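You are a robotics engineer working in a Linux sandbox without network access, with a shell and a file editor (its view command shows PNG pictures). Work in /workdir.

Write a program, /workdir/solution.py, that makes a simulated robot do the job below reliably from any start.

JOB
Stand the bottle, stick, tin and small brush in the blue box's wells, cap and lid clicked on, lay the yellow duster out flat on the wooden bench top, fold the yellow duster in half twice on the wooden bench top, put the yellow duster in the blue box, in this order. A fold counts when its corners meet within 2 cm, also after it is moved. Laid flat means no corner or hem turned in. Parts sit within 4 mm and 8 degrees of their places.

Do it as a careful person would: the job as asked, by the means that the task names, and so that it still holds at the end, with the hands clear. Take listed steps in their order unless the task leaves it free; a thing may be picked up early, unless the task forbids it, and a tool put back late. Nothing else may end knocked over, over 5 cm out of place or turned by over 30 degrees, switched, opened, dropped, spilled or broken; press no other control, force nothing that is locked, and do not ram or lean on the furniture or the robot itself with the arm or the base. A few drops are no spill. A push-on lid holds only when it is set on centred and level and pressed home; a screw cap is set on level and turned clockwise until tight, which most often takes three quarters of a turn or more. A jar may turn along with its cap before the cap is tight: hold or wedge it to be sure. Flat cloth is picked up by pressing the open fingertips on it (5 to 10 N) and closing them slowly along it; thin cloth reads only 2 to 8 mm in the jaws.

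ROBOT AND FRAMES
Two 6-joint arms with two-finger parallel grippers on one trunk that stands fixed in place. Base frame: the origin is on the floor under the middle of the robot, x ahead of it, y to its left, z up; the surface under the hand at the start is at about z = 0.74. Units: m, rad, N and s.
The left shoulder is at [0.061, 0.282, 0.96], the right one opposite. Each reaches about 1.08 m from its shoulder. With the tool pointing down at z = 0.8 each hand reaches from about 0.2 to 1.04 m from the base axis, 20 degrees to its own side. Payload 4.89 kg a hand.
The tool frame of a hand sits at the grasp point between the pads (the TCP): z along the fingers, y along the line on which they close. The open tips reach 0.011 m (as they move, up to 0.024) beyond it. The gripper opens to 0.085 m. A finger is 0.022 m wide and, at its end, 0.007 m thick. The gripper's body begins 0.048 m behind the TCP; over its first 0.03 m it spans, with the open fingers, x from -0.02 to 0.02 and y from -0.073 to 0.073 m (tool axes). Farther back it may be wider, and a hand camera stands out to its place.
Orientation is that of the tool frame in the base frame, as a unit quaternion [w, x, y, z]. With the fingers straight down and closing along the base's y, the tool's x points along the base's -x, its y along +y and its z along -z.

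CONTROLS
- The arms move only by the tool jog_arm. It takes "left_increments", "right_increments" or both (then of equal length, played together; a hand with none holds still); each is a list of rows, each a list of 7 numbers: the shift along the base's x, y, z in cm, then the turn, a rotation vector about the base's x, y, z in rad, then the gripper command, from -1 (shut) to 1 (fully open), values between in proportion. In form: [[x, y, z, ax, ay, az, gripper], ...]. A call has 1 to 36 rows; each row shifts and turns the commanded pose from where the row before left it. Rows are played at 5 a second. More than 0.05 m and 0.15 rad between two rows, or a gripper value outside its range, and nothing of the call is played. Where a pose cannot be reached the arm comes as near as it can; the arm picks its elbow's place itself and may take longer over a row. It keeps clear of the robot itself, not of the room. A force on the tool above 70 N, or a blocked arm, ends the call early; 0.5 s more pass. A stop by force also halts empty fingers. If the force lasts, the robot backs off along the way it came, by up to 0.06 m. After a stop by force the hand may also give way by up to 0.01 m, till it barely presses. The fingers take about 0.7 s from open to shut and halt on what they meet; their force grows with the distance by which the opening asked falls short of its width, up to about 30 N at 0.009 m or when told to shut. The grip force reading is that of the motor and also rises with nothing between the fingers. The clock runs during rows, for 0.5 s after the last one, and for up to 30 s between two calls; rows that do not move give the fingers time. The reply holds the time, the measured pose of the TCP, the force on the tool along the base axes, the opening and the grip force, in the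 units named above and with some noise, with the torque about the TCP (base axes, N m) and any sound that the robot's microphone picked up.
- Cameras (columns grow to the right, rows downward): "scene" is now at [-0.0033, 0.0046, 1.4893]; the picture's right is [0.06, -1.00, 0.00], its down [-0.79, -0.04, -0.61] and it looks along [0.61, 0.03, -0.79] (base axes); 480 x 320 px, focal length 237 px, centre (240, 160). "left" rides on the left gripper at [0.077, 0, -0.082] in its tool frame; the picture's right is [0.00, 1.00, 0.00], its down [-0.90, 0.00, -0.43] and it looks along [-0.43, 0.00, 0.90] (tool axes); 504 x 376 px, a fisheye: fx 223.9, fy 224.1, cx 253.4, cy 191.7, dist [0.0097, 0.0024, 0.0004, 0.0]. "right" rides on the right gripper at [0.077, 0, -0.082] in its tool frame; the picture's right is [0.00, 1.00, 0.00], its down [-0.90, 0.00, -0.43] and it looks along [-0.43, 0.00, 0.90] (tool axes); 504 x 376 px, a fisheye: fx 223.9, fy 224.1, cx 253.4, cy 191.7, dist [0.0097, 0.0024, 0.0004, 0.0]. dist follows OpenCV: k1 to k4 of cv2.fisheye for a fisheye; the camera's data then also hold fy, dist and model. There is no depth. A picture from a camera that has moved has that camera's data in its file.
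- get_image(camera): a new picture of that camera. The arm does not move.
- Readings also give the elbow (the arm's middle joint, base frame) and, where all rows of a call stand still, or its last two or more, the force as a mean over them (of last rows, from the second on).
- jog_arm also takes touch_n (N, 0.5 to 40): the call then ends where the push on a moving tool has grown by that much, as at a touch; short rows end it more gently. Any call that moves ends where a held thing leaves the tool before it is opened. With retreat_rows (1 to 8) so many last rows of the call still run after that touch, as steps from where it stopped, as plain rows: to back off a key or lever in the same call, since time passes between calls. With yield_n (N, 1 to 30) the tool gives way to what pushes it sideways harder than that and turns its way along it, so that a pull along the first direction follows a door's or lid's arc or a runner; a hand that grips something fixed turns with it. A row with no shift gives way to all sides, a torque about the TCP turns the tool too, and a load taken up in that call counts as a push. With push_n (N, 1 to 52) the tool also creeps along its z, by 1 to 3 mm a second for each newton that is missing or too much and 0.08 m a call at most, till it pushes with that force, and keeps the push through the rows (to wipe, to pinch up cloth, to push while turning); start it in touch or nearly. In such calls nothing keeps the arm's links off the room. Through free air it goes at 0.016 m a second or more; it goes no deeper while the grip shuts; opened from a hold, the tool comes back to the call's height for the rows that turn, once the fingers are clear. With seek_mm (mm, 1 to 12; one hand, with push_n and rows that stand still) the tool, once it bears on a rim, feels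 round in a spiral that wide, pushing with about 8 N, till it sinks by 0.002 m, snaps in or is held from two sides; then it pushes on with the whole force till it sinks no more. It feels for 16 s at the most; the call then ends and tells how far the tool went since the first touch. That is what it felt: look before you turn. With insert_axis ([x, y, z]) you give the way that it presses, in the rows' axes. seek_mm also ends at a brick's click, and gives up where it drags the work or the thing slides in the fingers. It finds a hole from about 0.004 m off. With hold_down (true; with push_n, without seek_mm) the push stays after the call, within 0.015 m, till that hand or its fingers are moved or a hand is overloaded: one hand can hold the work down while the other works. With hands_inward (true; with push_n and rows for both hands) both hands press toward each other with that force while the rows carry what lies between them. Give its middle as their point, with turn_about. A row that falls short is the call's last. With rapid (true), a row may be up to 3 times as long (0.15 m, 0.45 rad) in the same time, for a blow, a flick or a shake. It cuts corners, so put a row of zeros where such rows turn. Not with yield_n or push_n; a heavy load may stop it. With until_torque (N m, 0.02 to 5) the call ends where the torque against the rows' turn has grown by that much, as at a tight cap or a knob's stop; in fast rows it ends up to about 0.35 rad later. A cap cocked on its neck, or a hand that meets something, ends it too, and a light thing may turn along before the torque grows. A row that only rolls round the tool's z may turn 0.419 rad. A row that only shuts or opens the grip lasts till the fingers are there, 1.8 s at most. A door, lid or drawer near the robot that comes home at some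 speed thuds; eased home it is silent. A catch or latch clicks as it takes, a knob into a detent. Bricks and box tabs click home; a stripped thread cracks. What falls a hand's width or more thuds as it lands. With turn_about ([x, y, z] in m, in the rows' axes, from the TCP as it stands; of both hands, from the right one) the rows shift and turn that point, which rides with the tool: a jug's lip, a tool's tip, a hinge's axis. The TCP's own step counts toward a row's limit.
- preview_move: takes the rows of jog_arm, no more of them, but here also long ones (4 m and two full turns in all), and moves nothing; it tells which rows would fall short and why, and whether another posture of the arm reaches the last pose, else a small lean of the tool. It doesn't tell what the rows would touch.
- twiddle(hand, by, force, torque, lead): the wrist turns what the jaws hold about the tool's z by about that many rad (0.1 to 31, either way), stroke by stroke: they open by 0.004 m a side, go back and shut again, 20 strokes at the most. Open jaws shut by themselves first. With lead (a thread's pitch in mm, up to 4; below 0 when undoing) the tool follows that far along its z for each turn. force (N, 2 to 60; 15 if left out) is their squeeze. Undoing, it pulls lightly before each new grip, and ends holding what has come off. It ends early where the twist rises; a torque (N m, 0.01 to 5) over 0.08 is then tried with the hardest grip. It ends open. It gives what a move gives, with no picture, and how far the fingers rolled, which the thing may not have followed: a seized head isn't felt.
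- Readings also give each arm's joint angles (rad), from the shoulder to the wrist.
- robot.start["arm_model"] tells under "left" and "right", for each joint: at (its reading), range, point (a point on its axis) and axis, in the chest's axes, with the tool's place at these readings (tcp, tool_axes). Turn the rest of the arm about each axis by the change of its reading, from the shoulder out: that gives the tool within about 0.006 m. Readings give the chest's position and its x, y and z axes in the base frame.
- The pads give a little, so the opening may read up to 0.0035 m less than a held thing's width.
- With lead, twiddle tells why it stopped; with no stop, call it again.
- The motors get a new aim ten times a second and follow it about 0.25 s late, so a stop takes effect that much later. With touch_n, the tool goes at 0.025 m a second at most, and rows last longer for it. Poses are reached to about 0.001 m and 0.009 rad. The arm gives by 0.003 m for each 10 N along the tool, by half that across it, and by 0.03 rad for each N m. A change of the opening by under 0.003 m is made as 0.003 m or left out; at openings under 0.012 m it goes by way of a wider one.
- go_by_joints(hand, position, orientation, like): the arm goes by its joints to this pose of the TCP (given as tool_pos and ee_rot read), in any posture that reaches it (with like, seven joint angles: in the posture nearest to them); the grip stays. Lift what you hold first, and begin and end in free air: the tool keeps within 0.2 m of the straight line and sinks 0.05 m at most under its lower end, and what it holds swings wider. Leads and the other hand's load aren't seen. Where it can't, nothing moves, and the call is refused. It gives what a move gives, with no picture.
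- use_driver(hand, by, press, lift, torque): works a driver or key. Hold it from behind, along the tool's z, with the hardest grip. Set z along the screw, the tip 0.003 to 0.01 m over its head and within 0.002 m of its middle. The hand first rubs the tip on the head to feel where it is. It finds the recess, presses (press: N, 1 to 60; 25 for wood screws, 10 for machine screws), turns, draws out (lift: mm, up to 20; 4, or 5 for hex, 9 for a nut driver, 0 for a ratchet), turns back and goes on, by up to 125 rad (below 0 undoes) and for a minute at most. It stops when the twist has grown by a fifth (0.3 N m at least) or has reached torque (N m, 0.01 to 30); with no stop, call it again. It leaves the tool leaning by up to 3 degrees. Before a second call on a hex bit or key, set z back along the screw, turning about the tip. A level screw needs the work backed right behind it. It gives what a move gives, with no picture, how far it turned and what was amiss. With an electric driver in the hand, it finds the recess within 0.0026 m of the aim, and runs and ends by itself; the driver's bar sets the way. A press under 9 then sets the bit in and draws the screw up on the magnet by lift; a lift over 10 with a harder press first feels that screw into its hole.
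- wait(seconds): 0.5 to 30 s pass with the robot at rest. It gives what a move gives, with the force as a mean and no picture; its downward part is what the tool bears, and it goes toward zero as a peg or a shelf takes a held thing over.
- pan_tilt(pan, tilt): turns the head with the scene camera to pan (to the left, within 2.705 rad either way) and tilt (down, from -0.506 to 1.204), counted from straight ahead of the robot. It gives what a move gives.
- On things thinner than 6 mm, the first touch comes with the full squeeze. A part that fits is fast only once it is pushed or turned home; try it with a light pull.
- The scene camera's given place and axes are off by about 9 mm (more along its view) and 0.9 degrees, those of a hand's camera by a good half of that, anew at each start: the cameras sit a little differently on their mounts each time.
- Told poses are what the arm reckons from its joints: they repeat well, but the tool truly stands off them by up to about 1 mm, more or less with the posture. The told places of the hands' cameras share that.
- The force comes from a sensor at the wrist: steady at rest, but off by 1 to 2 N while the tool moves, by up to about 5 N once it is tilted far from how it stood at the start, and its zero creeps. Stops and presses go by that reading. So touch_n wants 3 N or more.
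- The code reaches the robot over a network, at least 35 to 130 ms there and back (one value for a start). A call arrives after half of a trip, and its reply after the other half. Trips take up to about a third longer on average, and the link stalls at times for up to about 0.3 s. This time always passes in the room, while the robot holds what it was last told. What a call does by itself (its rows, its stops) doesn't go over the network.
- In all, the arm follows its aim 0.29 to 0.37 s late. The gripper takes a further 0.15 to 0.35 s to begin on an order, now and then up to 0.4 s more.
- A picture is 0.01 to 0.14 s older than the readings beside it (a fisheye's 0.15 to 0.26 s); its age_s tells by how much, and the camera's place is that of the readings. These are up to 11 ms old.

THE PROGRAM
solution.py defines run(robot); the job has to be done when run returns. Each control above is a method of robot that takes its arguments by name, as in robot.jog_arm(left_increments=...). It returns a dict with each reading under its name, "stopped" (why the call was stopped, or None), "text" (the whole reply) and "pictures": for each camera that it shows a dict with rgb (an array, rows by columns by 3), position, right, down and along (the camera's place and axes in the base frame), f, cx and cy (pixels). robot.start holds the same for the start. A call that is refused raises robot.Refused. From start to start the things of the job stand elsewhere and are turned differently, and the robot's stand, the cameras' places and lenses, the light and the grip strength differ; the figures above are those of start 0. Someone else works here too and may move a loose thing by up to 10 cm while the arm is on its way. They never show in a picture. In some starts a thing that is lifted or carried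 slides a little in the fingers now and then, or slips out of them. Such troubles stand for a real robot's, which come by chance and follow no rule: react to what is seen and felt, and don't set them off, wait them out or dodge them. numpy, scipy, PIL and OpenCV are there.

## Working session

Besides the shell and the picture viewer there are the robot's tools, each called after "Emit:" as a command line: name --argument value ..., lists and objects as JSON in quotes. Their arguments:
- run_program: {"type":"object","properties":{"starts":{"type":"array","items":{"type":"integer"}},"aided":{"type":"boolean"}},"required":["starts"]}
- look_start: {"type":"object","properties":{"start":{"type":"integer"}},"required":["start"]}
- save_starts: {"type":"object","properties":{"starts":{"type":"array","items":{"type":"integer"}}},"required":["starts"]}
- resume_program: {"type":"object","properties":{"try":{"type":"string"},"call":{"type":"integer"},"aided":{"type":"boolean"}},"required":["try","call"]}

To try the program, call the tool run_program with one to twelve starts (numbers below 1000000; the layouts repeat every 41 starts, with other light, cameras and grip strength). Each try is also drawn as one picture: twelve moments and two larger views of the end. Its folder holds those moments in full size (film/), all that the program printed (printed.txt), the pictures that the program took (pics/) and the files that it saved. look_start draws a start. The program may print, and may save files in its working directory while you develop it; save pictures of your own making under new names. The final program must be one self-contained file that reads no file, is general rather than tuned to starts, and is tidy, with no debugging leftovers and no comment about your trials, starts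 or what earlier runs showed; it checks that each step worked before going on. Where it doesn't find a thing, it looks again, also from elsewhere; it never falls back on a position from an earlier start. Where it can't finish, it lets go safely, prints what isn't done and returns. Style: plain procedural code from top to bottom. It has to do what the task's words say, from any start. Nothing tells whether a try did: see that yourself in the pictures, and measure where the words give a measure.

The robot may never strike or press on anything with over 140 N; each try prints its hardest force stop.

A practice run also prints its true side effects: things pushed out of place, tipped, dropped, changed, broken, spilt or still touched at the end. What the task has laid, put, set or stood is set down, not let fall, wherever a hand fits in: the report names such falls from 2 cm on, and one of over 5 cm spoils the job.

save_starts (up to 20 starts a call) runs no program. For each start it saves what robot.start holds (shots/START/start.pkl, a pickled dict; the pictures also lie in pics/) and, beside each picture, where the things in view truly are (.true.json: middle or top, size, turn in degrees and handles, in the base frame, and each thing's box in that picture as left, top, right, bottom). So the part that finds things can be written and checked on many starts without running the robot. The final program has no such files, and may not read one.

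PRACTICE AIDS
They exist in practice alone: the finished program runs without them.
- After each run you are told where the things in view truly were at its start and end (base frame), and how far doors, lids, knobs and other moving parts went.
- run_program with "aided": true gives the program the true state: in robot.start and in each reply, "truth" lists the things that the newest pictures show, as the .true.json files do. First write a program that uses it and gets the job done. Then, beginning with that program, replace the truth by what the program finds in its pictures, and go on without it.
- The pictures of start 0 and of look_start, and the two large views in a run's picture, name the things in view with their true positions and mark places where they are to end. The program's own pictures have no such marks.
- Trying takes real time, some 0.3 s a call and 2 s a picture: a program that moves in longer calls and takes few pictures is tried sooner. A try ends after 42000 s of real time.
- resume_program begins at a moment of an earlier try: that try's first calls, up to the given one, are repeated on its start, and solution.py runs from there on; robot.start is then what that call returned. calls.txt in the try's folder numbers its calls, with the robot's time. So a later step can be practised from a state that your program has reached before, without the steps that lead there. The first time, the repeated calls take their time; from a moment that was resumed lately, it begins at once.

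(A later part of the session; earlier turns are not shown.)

```bash
cd /workdir/dev; cat p5_parts.py
```

```text
# ---------------------------------------------------------------- the parts

def grip_width(name, turn):
    """The width of a part between jaws whose yaw is turned by this much from the part's own."""
    size = PARTS[name].size
    return 2 * (size[int(abs(math.cos(turn)) > 0.7)] if np.ndim(size) else size)


def grasp_pose(name, place, yaw, tilt, width):
    """The pose that holds an upright part, the fingers tilted about the line on which they close."""
    part, lean = PARTS[name], tilt * heading(yaw)[:2]
    contact = place + (part.height - part.depth + 0.006 * math.cos(tilt) + 0.011 * abs(math.sin(tilt))) * UP
    return contact - attitude(yaw, lean).apply([0, 0, tip_length(width) - 0.006]), yaw, lean


def room_for(hand, position, yaw, lean, width, cylinders):
    """The gripper's clearance in this pose, or None if the arm cannot come down to it from above."""
    if can_reach(hand, position, yaw, lean) and can_reach(hand, position + 0.08 * UP, yaw, lean):
        return clearance(gripper_balls(position, yaw, lean, width), cylinders)
    return None


def seat_yaws(name, turn):
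    """The yaws in which a hand may set the part in, the best first."""
    if name == "brush":
        return [st.box_yaw + turn, st.box_yaw + turn + math.pi]
    return [st.box_yaw + side * (math.pi / 2 + off) for off in (0, 0.4, -0.4, 0.8, -0.8) for side in (1, -1)]


def seating_yaw(hand, name, turn, tilt):
    """The yaw in which the hand has most room to set the part in, or None."""
    width, cylinders = grip_width(name, turn), posts(name, "box", "duster", *PARTS[name].closes[:1])
    rooms = [(room_for(hand, *grasp_pose(name, seat(name), yaw, tilt, width), width + 0.01, cylinders), yaw)
             for yaw in seat_yaws(name, turn)]
    rooms = [(min(room, 0.006), yaw) for room, yaw in rooms if room is not None and room > 0.001]
    return max(rooms, key=lambda option: option[0])[1] if rooms else None


def plan_grasp(name, *leaving_out):
    """The hand, its turn from the part's yaw and its tilt that take the part best and can also set it in."""
    place, part_yaw = st.places[name]
    cylinders, options = posts(name, *leaving_out), []
    cylinders = cylinders[np.hypot(*(cylinders[:, :2] - place[:2]).T) < 0.2]
    turns = np.arange(4) * math.pi / 2 if name == "brush" else np.arange(24) * math.pi / 12
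    for tilt in sorted(np.arange(-8, 9) / 10, key=abs):
        if options and min(options)[0] < abs(tilt):
            break
        for hand in HANDS:
            for turn in turns:
                width = grip_width(name, turn)
                position, yaw, lean = grasp_pose(name, place, part_yaw + turn, tilt, width)
                room = room_for(hand, position, yaw, lean, width + 0.012, np.r_[cylinders, np.zeros((1, 4))])
                if room is not None and room > 0.0005 and seating_yaw(hand, name, turn, tilt) is not None:
                    cost = (abs(tilt) + 25 * max(0.0, 0.012 - room) + 0.05 * (hand == "right") + 4 * (width - 0.02)
                            + 0.04 * abs(wrap(yaw - arm_heading(hand, position))))
                    options.append((cost - 4 * (grip_width(name, 0.0) - 0.02), hand, turn, tilt))
    return min(options)[1:] if options else None


def check_hold(hand, width):
    if not width - 0.007 < opening(hand) < width + 0.002:
        raise Trouble("the part is not in the %s hand" % hand)


def cloth_at_fingers(view, middle, yaw, width):
    """Whether the view shows the duster where the fingers would close on a low part."""
    if middle[2] > TABLE + 0.032:
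        return False
    swept = [grid_points(middle + side * (width / 2 + 0.003) * heading(yaw + math.pi / 2), yaw, 0.012, 0.006, 0.003)
             for side in (-1, 1)]
    return any(np.nanmean(sample(likeness(view, YELLOW), project(view, points))) > 0.08 for points in swept)


def take(name):
    """Pick a part up; returns the hand, its turn from the part's yaw and its tilt."""
    plan, height = plan_grasp(name) or plan_grasp(name, "duster"), 0.05
    for _ in range(6):
        if plan is None:
            raise Trouble("there is no way to take hold of the %s" % name)
        hand, turn, tilt = plan
        width = grip_width(name, turn)
        place, yaw = st.places[name]
        position, tool_yaw, lean = grasp_pose(name, place, yaw + turn, tilt, width)
        st.grip[hand] = grip_command(width + 0.012)
        go(hand, position + (PARTS[name].depth + height) * UP, tool_yaw, lean)
        view = look(hand)
        found = measure_part(view, name, place)
        if found is None:
            st.not_upright[name].append(place)
            raise Trouble("the %s is not where it was" % name)
        st.places[name] = found[0], yaw + wrap(found[1] - yaw, math.pi)
        if height < 0.05 and flat_distance(found[0], place) < 0.004:
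            break
        if flat_distance(found[0], place) > 0.006:
            plan = plan_grasp(name) or plan_grasp(name, "duster")
        height = 0.022
    place, yaw = st.places[name]
    position, tool_yaw, lean = grasp_pose(name, place, yaw + turn, tilt, width)
    if cloth_at_fingers(view, place + (PARTS[name].height - PARTS[name].depth / 2) * UP, tool_yaw, width):
        pull_duster_from(place)
        raise Trouble("the duster lay on the %s" % name)
    settle(hand, at_height(position, tool_position(hand)[2]), tool_yaw, lean)
    if settle(hand, position, tool_yaw, lean, 0.005, touch_n=8):
        raise Trouble("the fingers met something on their way to the %s" % name)
    set_jaws([hand], width - 0.002)
    play({hand: [[0.0] * 6 + [-1.0]] * 2})
    check_hold(hand, width)
    to_tool = tool_rotation(hand).inv()
    st.load[hand] = name, to_tool.apply(place - tool_position(hand)) * [1, 0, 1], to_tool * Rotation.from_euler("z", yaw)
    return hand, turn, tilt


def carrying_pose(hand, foot, yaw):
    """The pose of the hand in which its load stands upright at foot, with the hand at about this yaw."""
    _, offset, turn = st.load[hand]
    rotation = turn.inv()
    rotation = Rotation.from_euler("z", yaw - yaw_and_lean(rotation)[0]) * rotation
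    return (foot - rotation.apply(offset), *yaw_and_lean(rotation))


def load_foot(hand):
    return tool_position(hand) + tool_rotation(hand).apply(st.load[hand][1])


def measure_load(hand, view):
    """See whether the part has slid or tipped between the fingers, and if so take it as it now sits."""
    name, _, turn = st.load[hand]
    before = tool_rotation(hand) * turn
    if name != "brush":
        before = before * Rotation.from_euler("z", bearing(turn.inv().apply([0, 1, 0])) - math.pi / 2)
    across = np.abs((before.inv() * tool_rotation(hand)).apply([0, 1, 0]))[:2] > 0.7
    spans = [*np.where(across, 0.001, 0.01), 0.012, *(0.15 * across), 0]
    foot, rotation, quality = fit_part(view, name, load_foot(hand), before, spans)
    points = silhouette(PARTS[name].tiers, before.inv().apply(view.position - load_foot(hand)))[0]
    moved = project(view, foot + rotation.apply(points)) - project(view, load_foot(hand) + before.apply(points))
    if quality > 0.2 and np.linalg.norm(moved, axis=1).mean() > 4.5:
        to_tool = tool_rotation(hand).inv()
        st.load[hand] = name, to_tool.apply(foot - tool_position(hand)), to_tool * rotation


def find_seat(view, name):
    """Where the view shows that the part's foot belongs, or None."""
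    part = PARTS[name]
    if part.well:
        found = fit_wells(view) or (find_box([view], grid_points(st.box, st.box_yaw, 0.13, 0.13, 0.01))
                                    and fit_box(view) and fit_wells(view))
        return seat(name) if found else None
    found = measure_part(view, part.closes[0], seat(part.closes[0]), FOAM - WELL_FLOOR)
    return found and found[0] + part.closes[1] * UP


def lower_load(hand, target, yaw, entry):
    """Lower the load till it bears; returns how far its foot then is above the target."""
    settle(hand, *carrying_pose(hand, at_height(target, load_foot(hand)[2]), yaw))
    if not settle(hand, *carrying_pose(hand, target + (entry + 0.006) * UP, yaw), 0.005, touch_n=6):
        play({hand: [[0, 0, -0.2, 0, 0, 0, -1.0]] * int(entry / 0.002 + 7)}, touch_n=5)
    return load_foot(hand)[2] - target[2]


def release(hand, width):
    """Open the fingers a little and lift them off."""
    name = st.load[hand][0]
    st.places[name], st.load[hand] = (load_foot(hand), st.box_yaw), None
    set_jaws([hand], width + 0.01)
    play({hand: still_rows(hand, 2)})
    shift(hand, (PARTS[name].depth + 0.02) * UP, 0.02)


def set_in(hand, name, turn, tilt):
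    """Carry the held part to its well, or onto the part that it closes, and let go of it there."""
    part, width = PARTS[name], grip_width(name, turn)
    entry = FOAM - WELL_FLOOR if part.well else PARTS[part.closes[0]].height - part.closes[1]
    for attempt in range(2):
        yaw = seating_yaw(hand, name, turn, tilt)
        if yaw is None:
            break
        hover = seat(name) + (entry + 0.03) * UP + (0.025 + np.max(part.size)) * heading(yaw)
        cylinders = posts(name)
        while clearance(load_balls(hand, *carrying_pose(hand, hover, yaw)), cylinders) < 0.015:
            hover += 0.005 * UP
        go(hand, *carrying_pose(hand, hover, yaw), 0.03)
        check_hold(hand, width)
        view = look(hand)
        if attempt:
            measure_load(hand, view)
        target = find_seat(view, name)
        if target is None:
            break
        yaw += wrap(st.box_yaw + turn - yaw, math.pi) * (name == "brush")
        short = lower_load(hand, target, yaw, entry)
        check_hold(hand, width)
        if short > 0.005:
            play({hand: still_rows(hand, 30)}, push_n=8, seek_mm=4, insert_axis=[0, 0, -1])
            short = load_foot(hand)[2] - target[2]
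        if short < 0.005 + 0.002 * bool(part.well):
            release(hand, width)
            return
        shift(hand, 0.02 * UP, 0.01)
    raise Trouble("the %s did not go in" % name)


def press_home(hand, name):
    """Press a cap or lid on with the shut fingertips, till it clicks."""
    top = st.places[name][0] + PARTS[name].height * UP
    yaw = seating_yaw(hand, name, 0.0, 0.0)
    st.grip[hand] = -1.0
    go(hand, top + (tip_length(0.0) + 0.02) * UP, yaw)
    play({hand: still_rows(hand, 4)})
    settle(hand, top + (tip_length(0.0) + 0.005) * UP, yaw)
    play({hand: [[0, 0, -0.2, 0, 0, 0, -1.0]] * 10}, touch_n=4)
    for force in (30, 50):
        play({hand: still_rows(hand, 10)}, push_n=force)
        if any("snap" in line or "click" in line for line in st.heard):
            break
    shift(hand, 0.03 * UP, 0.015)
    if not any("snap" in line or "click" in line for line in st.heard):
        raise Trouble("the %s did not click on" % name)


def check_seated(hand, name):
    """Look at a part that has been set in."""
    yaw = tool_yaw(hand)
    st.grip[hand] = 1.0
    go(hand, at_height(seat(name) + 0.04 * heading(yaw), 0.9), yaw)
    found = measure_part(look(hand), name, seat(name), FOAM - WELL_FLOOR if PARTS[name].well else 0.0)
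    if found is None or flat_distance(found[0], seat(name)) > 0.008:
        raise Trouble("the %s does not sit in its place" % name)
    st.places[name] = found


def free_spot(hand, suits):
    """The nearest spot of the bench top, and the hand's yaw there, at which there is room for its load."""
    cylinders, spots = posts(st.load[hand][0]), bench_points(0.02)[3:-3, 3:-3].reshape(-1, 3)
    for spot in sorted(spots, key=lambda spot: flat_distance(spot, tool_position(hand))):
        if clearance(np.array([[*spot, 0.065]]), cylinders) > 0:
            for turn in (0.0, 0.8, -0.8, 1.6, -1.6, 2.4, -2.4, math.pi):
                room = room_for(hand, *carrying_pose(hand, spot, tool_yaw(hand) + turn), opening(hand) + 0.01, cylinders)
                if room is not None and room > 0.005 and suits(spot, turn):
                    return spot, tool_yaw(hand) + turn
    return None


def put_down(hand, suits=lambda spot, turn: True):
    """Set what the hand holds on a free spot of the bench top, or just open it if it holds nothing."""
    if st.load[hand] is not None and opening(hand) > 0.015:
        found = free_spot(hand, suits)
        if found:
            go(hand, *carrying_pose(hand, found[0] + 0.025 * UP, found[1]), 0.03)
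            lower_load(hand, *found, 0.004)
        else:
            play({hand: [[0, 0, -0.4, 0, 0, 0, -1.0]] * 60}, touch_n=5)
        release(hand, opening(hand))
        return
    st.load[hand] = None
    if st.grip[hand] < -0.9:
        set_jaws([hand], opening(hand) + 0.012)
    if tool_position(hand)[2] < 0.9:
        shift(hand, 0.06 * UP, 0.02)


def best_lie(views, lies, places, yaws):
    """The score, lie, place and yaw that fit the views best, for places that lie close together."""
    places, options = places.reshape(-1, 3), []
    for lie in lies:
        for yaw in yaws:
            back = Rotation.from_euler("z", -yaw)
            scores = np.mean([pattern_scores([view], lie_pattern(lie, back.apply(unit(view.position - places.mean(0)))),
                                             places, yaw) for view in views], 0)
            options.append((scores.max(), lie, places[np.argmax(scores)], yaw))
    return max(options, key=lambda option: option[0])


def see_toppled(views, name):
    """For a part that has toppled: its lie, where to hold it and the yaw from its foot end to there; else None."""
    lies, yaws = ways_to_lie(name), np.arange(24) * math.pi / 12
    places, found = on_ground(bench_points(0.006).reshape(-1, 3)), []
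    for mistake in st.not_toppled[name][-2:]:
        places = places[np.hypot(*(places - mistake)[:, :2].T) > 0.03]
    for lie in lies[1:]:
        pattern = lie_pattern(lie, UP)
        colour = max(pattern, key=lambda item: item[2])[0]
        found.append(best_place(views, pattern, places_showing(views, colour, places, 0.8 * lie.height), yaws[::2]))
    place, _, score = max(found, key=lambda option: option[2])
    if score < 0.2:
        return None
    hand = min(HANDS, key=lambda hand: flat_distance(shoulder(hand), place))
    park(HANDS[hand == "left"])
    close = look_at(hand, place + 0.02 * heading(st.bench_yaw), 0.15, st.bench_yaw)
    _, lie, place, yaw = best_lie([close], lies, grid_points(place, 0.0, 0.036, 0.036, 0.003), yaws)
    if name == "cap":
        _, lie, place, yaw = best_lie(views + [close] * 2, lies, grid_points(place, 0.0, 0.012, 0.012, 0.003), yaws)
    score, lie, place, yaw = best_lie([close], [lie], grid_points(place, 0.0, 0.004, 0.004, 0.001),
                                      yaw + np.linspace(-0.2, 0.2, 9))
    if score < 0.4:
        st.not_toppled[name].append(place)
    return None if score < 0.4 or lie.upright else (lie, place, yaw)


def toppled_grasp(name, lie, place, yaw, to_tip):
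    """A hand and its pose that take a toppled part, or None; to tip it, the fingers must point well towards its foot end."""
    cylinders = posts(name, "duster")
    for tilt in (0.8, 0.7, 0.9, 0.6, 1.0) if to_tip else sorted(np.arange(-9, 6) / 10, key=abs):
        lean = -tilt * heading(yaw)[:2]
        contact = place + max(0.004 + 0.006 * math.cos(tilt) + 0.011 * abs(math.sin(tilt)), lie.height / 2 - 0.004) * UP
        for facing in (yaw, yaw + math.pi):
            position = contact - attitude(facing, lean).apply([0, 0, tip_length(lie.width) - 0.006])
            camera_above_foot = (position + attitude(facing, lean).apply(CAMERA_AT) - place) @ heading(yaw) + lie.grip
            for hand in HANDS:
                room = room_for(hand, position, facing, lean, lie.width + 0.016, cylinders)
                if room is not None and room > 0.002 and (camera_above_foot > 0.04 or not to_tip):
                    return hand, position, facing, lean
    return None


def tip_up(name, lie, place, yaw):
    """Take a toppled part and stand it on its foot end; or first lay it where a hand can take it that way."""
    direct = toppled_grasp(name, lie, place, yaw, True)
    grasp = direct or toppled_grasp(name, lie, place, yaw, False)
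    if grasp is None:
        raise Trouble("there is no way to take hold of the toppled %s" % name)
    hand, position, facing, lean = grasp
    st.grip[hand] = grip_command(lie.width + 0.016)
    go(hand, position + 0.05 * UP, facing, lean)
    settle(hand, position, facing, lean, 0.005, touch_n=8)
    set_jaws([hand], lie.width - 0.002)
    play({hand: [[0.0] * 6 + [-1.0]] * 2})
    check_hold(hand, lie.width + 0.001)
    foot, rotation = place, Rotation.from_euler("z", yaw)
    if direct:
        foot = place + lie.height / 2 * UP - lie.grip * heading(yaw)
        rotation = Rotation.from_euler("zyz", [math.pi / 2, math.pi / 2, yaw])
    to_tool = tool_rotation(hand).inv()
    st.load[hand] = name, to_tool.apply(foot - tool_position(hand)) * [1, 0, 1], to_tool * rotation
    shift(hand, 0.08 * UP, 0.02)
    put_down(hand, lambda spot, turn: direct or toppled_grasp(name, lie, spot, yaw + turn, True))


def pack_part(name):
    """Stand one part in its well, or click it onto the part that it closes."""
    for attempt in range(12):
        try:
            views = survey() if attempt or not st.rounds else None
            toppled = attempt and name in SKINS and see_toppled(views, name)
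            if toppled:
                tip_up(name, *toppled)
                continue
            if name not in st.places:
                raise Trouble("the %s was not found" % name)
            hand, turn, tilt = take(name)
            st.heard = []
            set_in(hand, name, turn, tilt)
            if not PARTS[name].well:
                press_home(hand, name)
            check_seated(hand, name)
            st.done.append(name)
            return
        except Trouble as trouble:
            print("%s: %s" % (name, trouble))
            for hand in HANDS:
                put_down(hand)
    raise Trouble("the %s is not in the box" % name)
```

```bash
cd /workdir/dev; cat p7_flat.py; cat dbg.py dbg_cloth.py dbg_top.py dbg_skip.py dbg_var.py dbg_v.py build.sh
```

```text
# ---------------------------------------------------------------- seeing the duster

def is_duster(view, points):
    tint = sample(view.tint, project(view, points), np.nan)
    return (tint[..., 1] > 0.27) & (tint[..., 0] > -0.2)


def largest_outline(points, marked):
    """The outline, as u and v on the bench, of the largest patch of marked points in a millimetre grid."""
    mask = cv2.morphologyEx(np.uint8(marked), cv2.MORPH_OPEN, np.ones((3, 3)))
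    mask = cv2.morphologyEx(mask, cv2.MORPH_CLOSE, cv2.getStructuringElement(cv2.MORPH_ELLIPSE, (15, 15)))
    outline = max(cv2.findContours(mask, cv2.RETR_EXTERNAL, cv2.CHAIN_APPROX_NONE)[0], key=cv2.contourArea, default=None)
    if outline is None or cv2.contourArea(outline) < 600:
        raise Trouble("the duster is not to be seen")
    return bench_uv(points[outline[:, 0, 1], outline[:, 0, 0]])


def duster_outline(view):
    points = grid_points(on_bench(0.25, BENCH_WIDTH / 2, TABLE + 0.003), st.bench_yaw, 0.35, BENCH_WIDTH / 2, 0.001)
    return largest_outline(points, is_duster(view, points))


def see_duster(hand, place, height=0.36, yaw=0.0):
    """Look down on this place of the bench; returns the duster's outline."""
    return duster_outline(look_at(hand, on_bench(*place), height, st.bench_yaw + yaw))


def find_duster():
    """The duster's outline, wherever on the work place it lies."""
    for place in ((0.18, LANE), (0.3, 0.3), (0.15, 0.25)):
        try:
            outline = see_duster("left", place)
        except Trouble:
            continue
        middle = (outline.min(0) + outline.max(0)) / 2
        return outline if flat_distance(middle, place) < 0.12 else see_duster("left", middle)
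    raise Trouble("the duster is not to be seen")


def plane_axes(yaw):
    return np.array([heading(yaw)[:2], heading(yaw + math.pi / 2)[:2]])


def sharpest_tip(outline):
    """The point of the outline's hull, clear of the box and the bench's end, with the least cloth round about it."""
    disc = np.concatenate([rim(radius, 0.0, 36)[0][:, :2] for radius in (0.025, 0.04)])
    border, cylinders = np.float32(outline[::4]), posts()
    tips = [tip for tip in cv2.convexHull(border)[:, 0]
            if tip[0] > 0.02 and clearance(np.array([[*on_bench(*tip), 0.035]]), cylinders) > 0]
    return min(tips, default=None,
               key=lambda tip: sum(cv2.pointPolygonTest(border, tuple(spot), False) > 0 for spot in tip + disc))


def outline_corner(points):
    """Where the two edges meet, for an outline that has its corner at about the origin and its inside below zero."""
    nearest = points[np.argmin(np.linalg.norm(points, axis=1))]
    edges = [points[(points[:, k] > points[:, 1 - k]) & (np.abs(points[:, 1 - k] + 0.024) < 0.015), k] for k in (0, 1)]
    if min(len(edge) for edge in edges) < 10:
        return nearest
    corner = np.array([np.median(edge) for edge in edges])
    return corner if flat_distance(corner, nearest) < 0.012 else nearest


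def shape_of(outline):
    """The rectangle that fits the outline, the outline's near and far corners on each hand's side, and the worst gap."""
    middle, _, angle = cv2.minAreaRect(np.float32(outline))
    yaw = wrap(math.radians(angle), math.pi / 2)

    def misfit(numbers):
        return np.max(np.abs((outline - numbers[:2]) @ plane_axes(numbers[2]).T) - numbers[3:], 1)

    guess = [*middle, yaw, *np.abs((outline - middle) @ plane_axes(yaw).T).max(0)]
    numbers = least_squares(misfit, guess, loss="soft_l1", f_scale=0.001).x
    middle, axes, half = numbers[:2], plane_axes(numbers[2]), numbers[3:]
    corners, gaps = [], [np.abs(misfit(numbers)).max()]
    for signs in np.array([[-1, 1], [-1, -1], [1, 1], [1, -1]]):
        points = (outline - middle) @ axes.T * signs - half
        corners.append(middle + (outline_corner(points) + half) * signs @ axes)
        gaps.append(np.linalg.norm(points, axis=1).min())
    return SimpleNamespace(middle=middle, yaw=numbers[2], sides=2 * half, gap=max(gaps), area=cv2.contourArea(np.float32(outline)),
                           near=dict(zip(HANDS, corners[:2])), far=dict(zip(HANDS, corners[2:])))


# ---------------------------------------------------------------- laying the duster out

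def bench_lean(lean):
    return lean @ plane_axes(st.bench_yaw)


def tip_pose(hand, place, height, yaw, lean=NO_LEAN):
    """The pose with the shut fingertips at this height over a place; place, yaw and lean count from the bench."""
    tip, yaw, lean = on_bench(*place, TABLE + height), st.bench_yaw + yaw, bench_lean(lean)
    _, _, lean = pose(hand, tip - attitude(yaw, lean).apply([0, 0, tip_length(0.0)]), yaw, lean)
    return tip - attitude(yaw, lean).apply([0, 0, tip_length(0.0)]), yaw, lean


def tip_place(hand):
    return bench_uv(tool_position(hand) + tool_rotation(hand).apply([0, 0, tip_length(0.0)]))


def span_held():
    return flat_distance(tip_place("left"), tip_place("right"))


def lead(paths, step=0.03):
    """Lead the hands through their poses, and make sure that they got there."""
    stopped = travel(paths, step)
    if stopped or any(np.linalg.norm(tool_position(hand) - paths[hand][-1][0]) > 0.012 for hand in paths):
        raise Trouble(stopped or "the hands did not get where they should")


def carry(hand, stations, step=0.03):
    """Lead one hand with the cloth through stations of (place, height, yaw)."""
    lead({hand: [tip_pose(hand, *station) for station in stations]}, step)


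def carry_between(span, stations, step=0.03):
    """Lead both hands, span apart and facing each other, through stations of (middle, height, yaw of the right)."""
    lead({hand: [tip_pose(hand, middle + SIDE[hand] * span / 2 * heading(yaw)[:2], height, yaw + math.pi * (hand == "left"))
                 for middle, height, yaw in stations] for hand in HANDS}, step)


def lift_and_stretch(middle, height, yaw):
    """Lift the duster with both hands and draw them apart till it is taut; returns a span just short of that."""
    left, right = tip_place("left"), tip_place("right")
    carry_between(max(span_held() - 0.015, 0.17),
                  [((left + right) / 2, height / 2, bearing(left - right)), (middle, height, yaw)], 0.04)
    along = 0.4 * heading(st.bench_yaw + yaw)
    play({hand: [[*(SIDE[hand] * along), 0, 0, 0, -1.0]] * 25 for hand in HANDS}, touch_n=3.5)
    return span_held() - 0.012


def lift_off(hands):
    """Raise the hands off the duster, and draw them in a little."""
    play({hand: [[*(-0.6 * heading(bearing(tool_position(hand) - shoulder(hand)))[:2]), 2.5, 0, 0, 0, st.grip[hand]]] * 3
          for hand in hands})


def let_go(hands):
    set_jaws(hands, 0.05)
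    play({hand: still_rows(hand, 2) for hand in hands})
    lift_off(hands)


def take_cloth(hand, place, yaw, inward=np.zeros(2)):
    """Pinch the duster at a place; after a miss, once more, wider and further inward."""
    for wider in (0.0, 0.015):
        if pinch(hand, on_bench(*(place + 0.8 * wider * inward)), st.bench_yaw + yaw, 0.044 + wider,
                 on_bench(*inward) - on_bench(0.0, 0.0)):
            return
        let_go([hand])
    raise Trouble("the fingers did not catch the duster")


def outline_ring(outline, tip, radius):
    return outline[np.abs(np.linalg.norm(outline - tip, axis=1) - radius) < 0.003]


def take_tip(outline, tip, bite):
    """Pinch the duster with the left hand inside a tip of its outline, or in its middle if there is none."""
    if tip is None:
        take_cloth("left", outline.mean(0), 0.0)
    else:
        inward = unit(outline_ring(outline, tip, 0.04).mean(0) - tip)
        take_cloth("left", tip + bite * inward, bearing(inward))


def take_hem(hand, outline, corner, towards, distance=0.022):
    """Pinch the hem that leads from a corner towards a place, so that the ridge between the fingers runs along it."""
    along, inward = plane_axes(bearing(towards - corner))
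    inward *= np.sign((outline.mean(0) - corner) @ inward)
    take_cloth(hand, corner + distance * along + 0.031 * inward, bearing(along), inward)


def trail_from_corner(outline):
    """Hang the duster from a tip and trail it over the bench top. Its tail is a corner: go on till the held tip is one too."""
    tip, yaw, landing = sharpest_tip(outline), -0.72, np.array([0.38, LANE - 0.16])
    along = heading(yaw)[:2]
    for bite, length in ((0.026, 0.35), (0.026, 0.33), (0.045, 0.32), (0.026, 0.31), (0.045, 0.3)):
        take_tip(outline, tip, bite)
        carry("left", [(tip_place("left"), 0.3, tool_yaw("left") - st.bench_yaw), (landing, 0.42, yaw)], 0.045)
        carry("left", [(landing - way * along, height, yaw)
                       for way, height in ((0.1, 0.32), (0.22, 0.19), (0.33, 0.07), (0.4, 0.04), (0.48, 0.03))], 0.035)
        outline = see_duster("right", landing - 0.12 * along, 0.24, yaw + math.pi)
        tip = max(outline, key=lambda place: (place - landing) @ along)
        if flat_distance(tip, tip_place("left")) > length:
            return outline, tip
        let_go(["left"])
        park("right")
    raise Trouble("no corner of the duster was found")


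def take_two_corners(outline):
    """Hang the duster from a corner and from a hem beside the opposite one: a neighbouring corner hangs lowest."""
    outline, tail = trail_from_corner(outline)
    aside = plane_axes(bearing(tip_place("left") - tail))[1]
    hem = max(outline_ring(outline, tail, 0.1), key=lambda place: abs((place - tail) @ aside) - 0.2 * place[1])
    take_hem("right", outline, tail, hem, 0.1)
    across, start, yaw = heading(math.pi / 4)[:2], np.array([0.03, LANE - 0.17]), 3 * math.pi / 4
    span = lift_and_stretch(start + 0.03 * across, 0.28, yaw)
    carry_between(span, [(start + way * across, height, yaw) for way, height in
                         ((0.0, 0.25), (0.07, 0.17), (0.16, 0.08), (0.22, 0.04), (0.31, 0.03))], 0.025)
    let_go(["right"])
    outline = see_duster("right", start + 0.1 * across, 0.24, math.pi / 2)
    take_hem("right", outline, outline[np.argmin(outline @ across)], tip_place("left"))


def draw_sheet(span, stations):
    carry_between(span, [(np.array([u, LANE]), height, math.pi / 2) for u, height in stations], 0.025)


def share_behind():
    """How much of the bench top behind the hands the trailing duster covers."""
    points = grid_points(on_bench(0.22, LANE), st.bench_yaw, 0.08, 0.15, 0.005)
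    return np.any([is_duster(look(hand), points) for hand in HANDS], 0).mean()


def lay_sheet():
    """Trail the duster along the bench top by two corners; if enough of it lies there, let the hem fall open over the end."""
    span = lift_and_stretch(np.array([0.33, LANE]), 0.31, math.pi / 2)
    if not 0.17 < span < 0.31:
        raise Trouble("the hands do not hold two neighbouring corners")
    draw_sheet(span, ((0.36, 0.29), (0.31, 0.24), (0.2, 0.14), (0.1, 0.05), (0.06, 0.025)))
    if share_behind() > 0.3:
        draw_sheet(span, [(-0.02, 0.018)])
    let_go(HANDS)
    park("right")


def slide(place, yaw, by, turn=0.0):
    """Press the left hand's open fingertips on the flat duster, and shift and turn it with them."""
    st.grip["left"] = 1.0
    by = by * (1 + 0.005 / max(np.linalg.norm(by), 0.04))
    come_down("left", *level_pose("left", [on_bench(*place), on_bench(*(place + by))], st.bench_yaw + yaw, FULL_OPEN))
    count = max(2, math.ceil(np.linalg.norm(by) / 0.012), math.ceil(abs(turn) / 0.08))
    step = [*(100 * by @ plane_axes(st.bench_yaw) / count), 0, 0, 0, TURN_SLIP * turn / count, 1.0]
    play({"left": still_rows("left", 2) + [step] * count + still_rows("left", 1)}, push_n=4)
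    lift_off(["left"])


def see_shape(middle, length):
    """The duster's shape, seen from no higher than its length asks."""
    return shape_of(see_duster("left", middle, 0.09 + length))


def put_duster_down():
    """Leave the duster on the bench top, whichever hands hold it."""
    holding = [hand for hand in HANDS if st.grip[hand] == -1]
    try:
        if holding:
            play({hand: [[0, 0, 2.5, 0, 0, 0, -1.0]] * 3 for hand in holding})
        if len(holding) == 2:
            draw_sheet(np.clip(span_held(), 0.13, 0.24), ((0.08, 0.2), (0.3, 0.035)))
        elif holding:
            hand, other = holding[0], HANDS[holding[0] == "left"]
            approach(other, *(tip_pose(other, (-0.03, LANE + 0.15), 0.3, 0.0) if other == "left" else (PARK[other], 0.0)))
            carry(hand, [((u, LANE - 0.08), height, tool_yaw(hand) - st.bench_yaw) for u, height in ((0.1, 0.22), (0.3, 0.035))])
    except Trouble as trouble:
        print("duster:", trouble)
    set_jaws(HANDS, 0.05)
    for hand in HANDS:
        if tool_position(hand)[2] < TABLE + 0.12:
            shift(hand, 0.1 * UP, 0.025)
    park("right")


def lay_out():
    """Lay the duster out flat; returns its shape."""
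    park("right")
    for attempt in range(8):
        outline = find_duster()
        shape = shape_of(outline)
        if outline[:, 0].min() < 0.003 and shape.area > 0.035:
            far = (shape.far["left"] + shape.far["right"]) / 2
            turn = np.clip(math.pi / 2 - bearing(shape.far["left"] - shape.far["right"]), -0.3, 0.3)
            slide(far - [0.045, 0.0], 0.0, [max(DUSTER + 0.022, far[0] + 0.02), LANE] - far, turn)
            outline = find_duster()
            shape = shape_of(outline)
        if min(shape.sides) > DUSTER - 0.012 and shape.gap < 0.012 + 0.001 * attempt:
            return shape
        ends = max([(shape.near["left"], shape.near["right"]), (shape.near["right"], shape.far["right"])],
                   key=lambda ends: flat_distance(*ends))
        if flat_distance(*ends) > 0.25 and shape.area > 0.055 and attempt != 4:
            take_hem("left", outline, *ends)
            take_hem("right", outline, *ends[::-1])
        else:
            take_two_corners(outline)
        lay_sheet()
    raise Trouble("the duster does not lie flat")


# ---- development wrapper (never part of the final program)
import pickle as _pk, time as _tm
_LOG=[]; _T={}; _F=open('say.txt','w')
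_print=print
def print(*a,**k):
    _print(*a,**k)
    if not k: _print(*a,file=_F,flush=True)
class _Spy:
    def __init__(s,r): s.r=r; s.start=r.start; s.Refused=r.Refused; s.n=0; s.note(r.start)
    def note(s,r):
        for t in r.get('truth') or []: _T[t['name']]=t
    def __getattr__(s,k):
        f=getattr(s.r,k)
        def g(**kw):
            r=f(**kw); s.note(r); s.n+=1
            if k=='get_image':
                h=kw['camera']; import inspect
                e=dict(call=s.n,tag='/'.join(x.function for x in inspect.stack(0)[1:5] if x.function not in('look','run','_run','<module>')),hand=h,pic=r['pictures'][h],truth=dict(_T),fresh=[t['name'] for t in r.get('truth') or []],
                       st=_pk.loads(_pk.dumps({k:v for k,v in vars(st).items() if k not in('robot','reply')})))
                if h in HANDS: e.update(pos=tool_position(h),rot=tool_rotation(h).as_matrix(),opening=opening(h))
                _LOG.append(e)
            elif k!='preview_move':
                if r.get('stopped') and 'changed by as much' not in r['stopped']: print('  [%d] STOP'%s.n,r['stopped'][:90])
                if 'out of reach' in r['text']: print('  [%d] SHORT'%s.n,r['text'][r['text'].index('out of reach')-11:][:170].replace(', approached as far as the arm can','').replace('\n',' '))
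                for l in r['text'].splitlines():
                    if l.startswith('heard') and 'snap' not in l: print('  [%d]'%s.n,l)
            return r
        return g
def say(*a): print('[%d %.0fs p%d]'%(st.robot.n,st.reply['time_s'],len(_LOG)-1),*[np.round(x,4).tolist() if isinstance(x,(np.ndarray,float)) else x for x in a],file=_F,flush=True)
def trace(name,show=lambda a,r:()):
    f=globals()[name]
    def g(*a,**k):
        r=f(*a,**k); say(name,*show(a,r)); return r
    globals()[name]=g
_TN={'bottle':'cleaner bottle','stick':'filler stick','tin':'wax tin','brush':'seam brush','cap':'bottle cap','lid':'tin lid'}
def _err(n,p): return (1000*(np.array(p)-_T[_TN[n]]['centre'])[:2]).round(1) if _TN[n] in _T else None
_run=run
def run(robot):
    try: _run(_Spy(robot))
    finally: _pk.dump(_LOG,open('log.pkl','wb'))
def _mm(p): return ' '.join('%.0f'%(1000*x) for x in p)
def _C(): return np.array([[*bench_uv(np.array(c)),c[2]-TABLE] for c in _T['yellow duster']['own_corners']])
def _cs(tag='',cam='scene'):
    for c in ([cam] if isinstance(cam,str) else cam or []): st.robot.get_image(camera=c)
    d=_T.get('yellow duster')
    if d: say(tag,' | '.join(_mm(c) for c in _C()),'open',d['lies_open'])
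def _tips(): return 'tips '+' / '.join(_mm([*tip_place(h),(tool_position(h)+tool_rotation(h).apply([0,0,0.0236]))[2]-TABLE])+' op %.1f F %s'%(1000*opening(h),np.round(st.reply[h+'_ft_force']).astype(int).tolist()) for h in HANDS)
def after(name,cam='scene',show=lambda a,r:''):
    f=globals()[name]
    def g(*a,**k):
        r=f(*a,**k); _cs('%s %s'%(name,show(a,r)),cam); return r
    globals()[name]=g
def before(name,cam='scene',show=lambda a:''):
    f=globals()[name]
    def g(*a,**k):
        _cs('pre-%s %s'%(name,show(a)),cam); return f(*a,**k)
    globals()[name]=g
after('see_duster',None)
trace('shape_of',lambda a,r:('sides',_mm(r.sides),'yaw %.1f'%math.degrees(r.yaw),'gap %.0f'%(1000*r.gap),'near',*[_mm(r.near[h])+',' for h in HANDS],'far',*[_mm(r.far[h])+',' for h in HANDS]))
trace('pinch',lambda a,r:(a[0],_mm(bench_uv(a[1])),round(a[2]-st.bench_yaw,2),'op',opening(a[0])))
after('lift_and_stretch','scene',lambda a,r:'%.3f'%r)
after('clamp_edge','left',lambda a,r:_tips())
before('slip_off','left',lambda a:_tips())
trace('share_behind',lambda a,r:(r,))
trace('hang_over_end',lambda a,r:('near',*[_mm(r.near[h])+',' for h in HANDS]))
after('see_corner',None,lambda a,r:a[0]+' '+_mm(r))
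def _spread():
    C=_C(); return round(1000*max(np.linalg.norm(a-b) for a in C for b in C))
_ck=check_folded
def check_folded(shape,length,width):
    C=_C(); d=np.sort([np.linalg.norm(C[i]-C[j]) for i in range(4) for j in range(i)])
    print('F1 pairs %s'%_mm(d[:2]) if width>0.2 else '%s spread %s'%('BOX' if C[:,1].max()<0.3 else 'F2',_mm(d[-1:])),'seen',_mm([*shape.sides,shape.gap]))
    return _ck(shape,length,width)
_pp=pack_part
def pack_part(name):
    if name in _VAR.get(START,''):
        if not st.rounds: survey()
        place,yaw=st.places[name]
        try:
            if name=='brush':
                for y in (yaw+math.pi/2,yaw-math.pi/2):
                    if toppled_grasp(name,place,y,0.0135,True): _su(name,place,y,0.0135); break
                if '2' in _VAR[START]:
                    l=see_toppled(survey(),name)
                    if l and toppled_grasp(name,l[0],l[1]+math.pi,0.01,True): _su(name,l[0],l[1]+math.pi,0.01)
            else:
                hand,turn,tilt=take(name); shift(hand,0.03*UP); cyl=posts(name); h=PARTS[name].height; done=False
                for dy in np.random.default_rng(START).permutation(12)*0.52:
                    for t in (0.55,-0.55):
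                        y=tool_yaw(hand)+dy; p=tool_position(hand); l=(tilt+t)*heading(y)[:2]; d=-np.sign(t)*heading(y)
                        if not done and can_reach(hand,p-0.035*UP,y,l) and can_reach(hand,p,y,l) and abs(tilt+t)<0.9 and clearance(np.array([[*(place+k*d+0.01*UP),0.028] for k in (0.0,h/2,0.7*h)]),cyl)>0:
                            travel({hand:[(p,y,l)]},0.02); play({hand:[[0,0,-0.3,0,0,0,-1.0]]*20},touch_n=4); st.load[hand]=None; set_jaws([hand],0.07); play({hand:still_rows(hand,4)}); shift(hand,0.09*UP); done=True
                if not done: put_down(hand)
        except Trouble as t: print('dev',t); [put_down(h) for h in HANDS]
        [park(h) for h in HANDS]; st.robot.get_image(camera='scene'); print('toppled',name,_T[_TN[name]].get('tilt')); st.places.pop(name,None)
    _pp(name)
trace('see_toppled',lambda a,r:(a[1],r and (_err(a[1],r[0]),round(math.degrees(r[1])),r[2]),_T[_TN[a[1]]]['yaw'],_T[_TN[a[1]]]['tilt']))
trace('best_lie',lambda a,r:(r[0],r[3]))
_su=stand_up
def stand_up(name,*a):
    _su(name,*a); st.robot.get_image(camera='scene'); print('stood',name,'tilt',_T[_TN[name]].get('tilt'))
# resume after the parts phase
def _run(robot):
    robot.start=dict(robot.start); begin(robot)
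    st.grip={h:grip_command(opening(h)) for h in HANDS}
    robot.start['pictures']=robot.get_image(camera='scene')['pictures']
    first_look(); st.done=list(PARTS); survey()
    global put_duster_down
    def put_duster_down(): raise KeyError
    try: pack_duster()
    except (Trouble,KeyError) as t: print('Not done',t)

_STARTS={(0.6, 0.29, 1.0, 0.55, -0.25, 0.98): 0, (0.57, 0.18, 1.07, 0.67, -0.4, 1.0): 1, (0.52, 0.2, 1.01, 0.54, -0.15, 1.04): 2, (0.6, 0.26, 0.99, 0.58, -0.31, 1.04): 3, (0.51, 0.22, 1.05, 0.58, -0.34, 1.06): 4, (0.54, 0.13, 1.06, 0.54, -0.29, 1.04): 5, (0.66, 0.26, 1.04, 0.69, -0.39, 1.02): 6, (0.52, 0.2, 1.04, 0.64, -0.22, 1.04): 7, (0.53, 0.17, 1.0, 0.52, -0.2, 1.06): 8, (0.53, 0.18, 1.06, 0.63, -0.21, 1.03): 9, (0.67, 0.33, 1.0, 0.54, -0.14, 1.05): 10, (0.53, 0.19, 1.08, 0.64, -0.26, 1.01): 11, (0.62, 0.16, 1.08, 0.55, -0.3, 1.01): 12, (0.61, 0.23, 1.04, 0.67, -0.36, 1.04): 13, (0.58, 0.15, 1.01, 0.59, -0.28, 0.99): 14, (0.65, 0.23, 1.05, 0.57, -0.28, 1.05): 15, (0.51, 0.23, 1.03, 0.67, -0.32, 1.01): 16, (0.56, 0.27, 1.07, 0.54, -0.15, 1.04): 17, (0.64, 0.21, 1.05, 0.55, -0.32, 1.05): 18, (0.58, 0.25, 1.08, 0.6, -0.2, 0.99): 19, (0.6, 0.16, 1.04, 0.6, -0.27, 1.04): 20, (0.51, 0.22, 1.06, 0.68, -0.23, 1.01): 21, (0.57, 0.25, 1.07, 0.66, -0.34, 1.01): 22, (0.67, 0.36, 1.03, 0.7, -0.26, 1.02): 23, (0.65, 0.25, 1.02, 0.71, -0.35, 1.03): 24, (0.48, 0.41, 1.06, 0.67, -0.19, 1.03): 25, (0.64, 0.23, 1.06, 0.5, -0.26, 1.06): 26, (0.58, 0.25, 1.05, 0.6, -0.22, 1.03): 27, (0.56, 0.25, 1.07, 0.51, -0.22, 1.07): 28, (0.63, 0.28, 0.98, 0.67, -0.25, 1.05): 29, (0.61, 0.22, 1.0, 0.63, -0.27, 1.03): 30, (0.61, 0.15, 1.08, 0.52, -0.32, 1.04): 31, (0.61, 0.26, 1.09, 0.63, -0.24, 1.03): 32, (0.53, 0.19, 1.06, 0.58, -0.19, 1.06): 33, (0.65, 0.4, 1.07, 0.55, -0.13, 1.03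): 34, (0.56, 0.34, 1.04, 0.57, -0.24, 1.06): 35, (0.6, 0.24, 1.08, 0.71, -0.29, 1.01): 36, (0.71, 0.28, 1.0, 0.53, -0.19, 1.03): 37, (0.53, 0.18, 1.04, 0.54, -0.29, 0.99): 38, (0.55, 0.1, 0.98, 0.67, -0.41, 1.01): 39, (0.65, 0.27, 1.05, 0.51, -0.24, 1.08): 40, (0.53, 0.19, 0.99, 0.59, -0.3, 1.05): 41, (0.54, 0.17, 1.07, 0.62, -0.31, 1.06): 42, (0.52, 0.2, 1.08, 0.69, -0.25, 1.0): 43}
VARIANT=0; START=-1; TCAP=1e9
_run1=_run
def _run(robot):
    global START,VARIANT
    k=np.r_[robot.start['left_tool_pos'],robot.start['right_tool_pos']]
    START=_STARTS[min(_STARTS,key=lambda x:np.abs(x-k).max())]
    VARIANT=_VAR.get(START,0); _print('start',START,'variant',VARIANT,file=_F)
    try: _run1(robot)
    except _Cap: print('time cap')
class _Cap(Exception): pass
_sd=see_duster
def see_duster(*a,**k):
    r=_sd(*a,**k)
    if st.reply['time_s']>TCAP: raise _Cap()
    return r
TCAP=1100; _VAR={}
#!/bin/sh
cd /workdir/dev; cat p[0-9]*.py "$@" > ../solution.py; python3 -m py_compile ../solution.py && (python3 -m pyflakes ../solution.py 2>/dev/null | head); wc -l ../solution.py
```

```bash
cd /workdir/dev; ls; ls ../; cat tab2.py; cat show.py; ls -d ../*/051* ../051* 2>/dev/null | head -20
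```

```text
base.py
build.sh
c1.py
c10.py
c11.py
c12.py
c13.py
c14.py
c15.py
c16.py
c17.py
c18.py
c19.py
c2.py
c20.py
c21.py
c22.py
c23.py
c24.py
c25.py
c26.py
c3.py
c4.py
c5.py
c6.py
c7.py
c8.py
c9.py
d1.py
data.py
dbg.py
dbg_cloth.py
dbg_parts.py
dbg_prev.py
dbg_skip.py
dbg_top.py
dbg_v.py
dbg_var.py
e1.py
e2.py
ed.py
lib.py
mont.py
old_p0_048.py
old_p7_048.py
old_p7_v1.txt
old_p8_048.py
p0_head.py
p1_motion.py
p2_vision.py
p3_find.py
p4_hands.py
p5_parts.py
p6_cloth.py
p7_flat.py
p8_fold.py
p9_run.py
raw.py
show.py
smoke.py
t1.py
t10.py
t11.py
t12.py
t13.py
t14.py
t15.py
t16.py
t17.py
t18.py
t19.py
t2.py
t20.py
t21.py
t22.py
t23.py
t24.py
t25.py
t3.py
t4.py
t5.py
t6.py
t7.py
t8.py
t9.py
tab.py
tab2.py
top.py
v051
vis.py
zp.py
__pycache__
dev
pics
runs
shots
solution.py
start0
tools_sum.py
import sys,re,glob,numpy as np
def cs(l):
    m=re.search(r'((?:-?\d+ -?\d+ -?\d+ \| ){3}-?\d+ -?\d+ -?\d+) open',l)
    return m and np.array([[int(x) for x in c.split()] for c in m.group(1).split('|')])
f_=lambda v:'(%s)'%','.join('%d'%x for x in v)
for f in sorted(glob.glob('../runs/%s_start*/say.txt'%sys.argv[1]),key=lambda f:int(re.findall(r'start(\d+)',f)[0])):
    L=open(f).read().splitlines()
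    for i,l in enumerate(L):
        if l.startswith('F1'):
            pre=[k for k in range(i) if 'pre-slip' in L[k]][-1]; P=cs(L[pre]); o=np.argsort(P[:,2]); bot=sorted(o[:2],key=lambda k:-P[k,1]); top=sorted(o[2:],key=lambda k:-P[k,1])
            cl=[k for k in range(i) if 'clamp_edge' in L[k]][-1]; hg=[k for k in range(i) if 'hang_over' in L[k]][-1]
            near=np.array(re.findall(r'-?\d+',L[hg].split('near')[1]),int).reshape(2,2)
            seen=[np.array(L[k].split()[5:7],int) for k in range(cl,pre) if 'see_corner' in L[k]][-2:]
            s=re.findall(r'start(\d+)',f)[0]+' near-true '+' '.join(f_(near[j]-cs(L[cl])[top[j],:2]) for j in (0,1))+' seen-true '+' '.join(f_(seen[j]-P[bot[j],:2]) for j in (0,1))
            for tag,C in [('pre',P),('F1',cs(L[i-2]))]+[(L[k].split()[3][:2],cs(L[k])) for k in range(i,min(i+13,len(L))) if cs(L[k]) is not None and ('duster' in L[k] or 'clamp' in L[k] or 'pre' in L[k])]:
                s+=' %s '%tag+''.join(f_((C[top[j]]-C[bot[j]])[:2]) for j in (0,1))
            print(s)
# show.py [-n cols] [-s size] run:idx,idx ... : hand pictures rectified on the bench (raw with r suffix), scene pictures cropped
from lib import *
a=sys.argv[1:]; N=6; S=200; U,V,H=0.17,0.5,0.24
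while a[0][0]=='-':
    if a[0]=='-n': N=int(a[1])
    if a[0]=='-s': S=int(a[1])
    if a[0]=='-c': U,V,H=map(float,a[1].split(','))
    a=a[2:]
ims=[]
for x in a:
    r,idx=x.split(':'); r=r.replace('s','_start'); log=load(r)
    for i in idx.split(','):
        e=log[int(i.rstrip('r'))]; cell=2*H/S
        if e['hand'] in HANDS and i[-1]!='r':
            v=use(e); pts=grid_points(on_bench(U,V,TABLE+0.002),st.bench_yaw,H,H,cell/2)
            im=cv2.resize(np.clip(sample(v.rgb,project(v,pts)),0,255).astype(np.uint8),(S,S),interpolation=cv2.INTER_AREA)
            for c in e['truth']['yellow duster']['own_corners']:
                u,w=bench_uv(np.array(c)); cv2.circle(im,(int((w-V+H)/cell),int((u-U+H)/cell)),2,(0,0,255),-1)
            im=np.ascontiguousarray(im[::-1,::-1])
        elif e['hand'] in HANDS: im=cv2.resize(np.ascontiguousarray(e['pic']['rgb'][30:300,117:387]),(S,S),interpolation=cv2.INTER_AREA)
        else: im=cv2.resize(np.ascontiguousarray(e['pic']['rgb'][10:190,100:280]),(S,S),interpolation=cv2.INTER_CUBIC)
        cv2.putText(im,'%s:%s'%(r[9:],i),(2,12),0,0.42,(255,255,255)); ims.append(im)
while len(ims)%N and len(ims)>N: ims.append(ims[0]*0)
cv2.imwrite('/tmp/m.png',np.vstack([np.hstack(ims[k:k+N]) for k in range(0,len(ims),N)])[...,::-1])
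../runs/051_start11
../runs/051_start12
../runs/051_start14
../runs/051_start15
../runs/051_start16
../runs/051_start17
../runs/051_start19
../runs/051_start21
../runs/051_start23
../runs/051_start6
../runs/051_start7
../runs/051_start8
```

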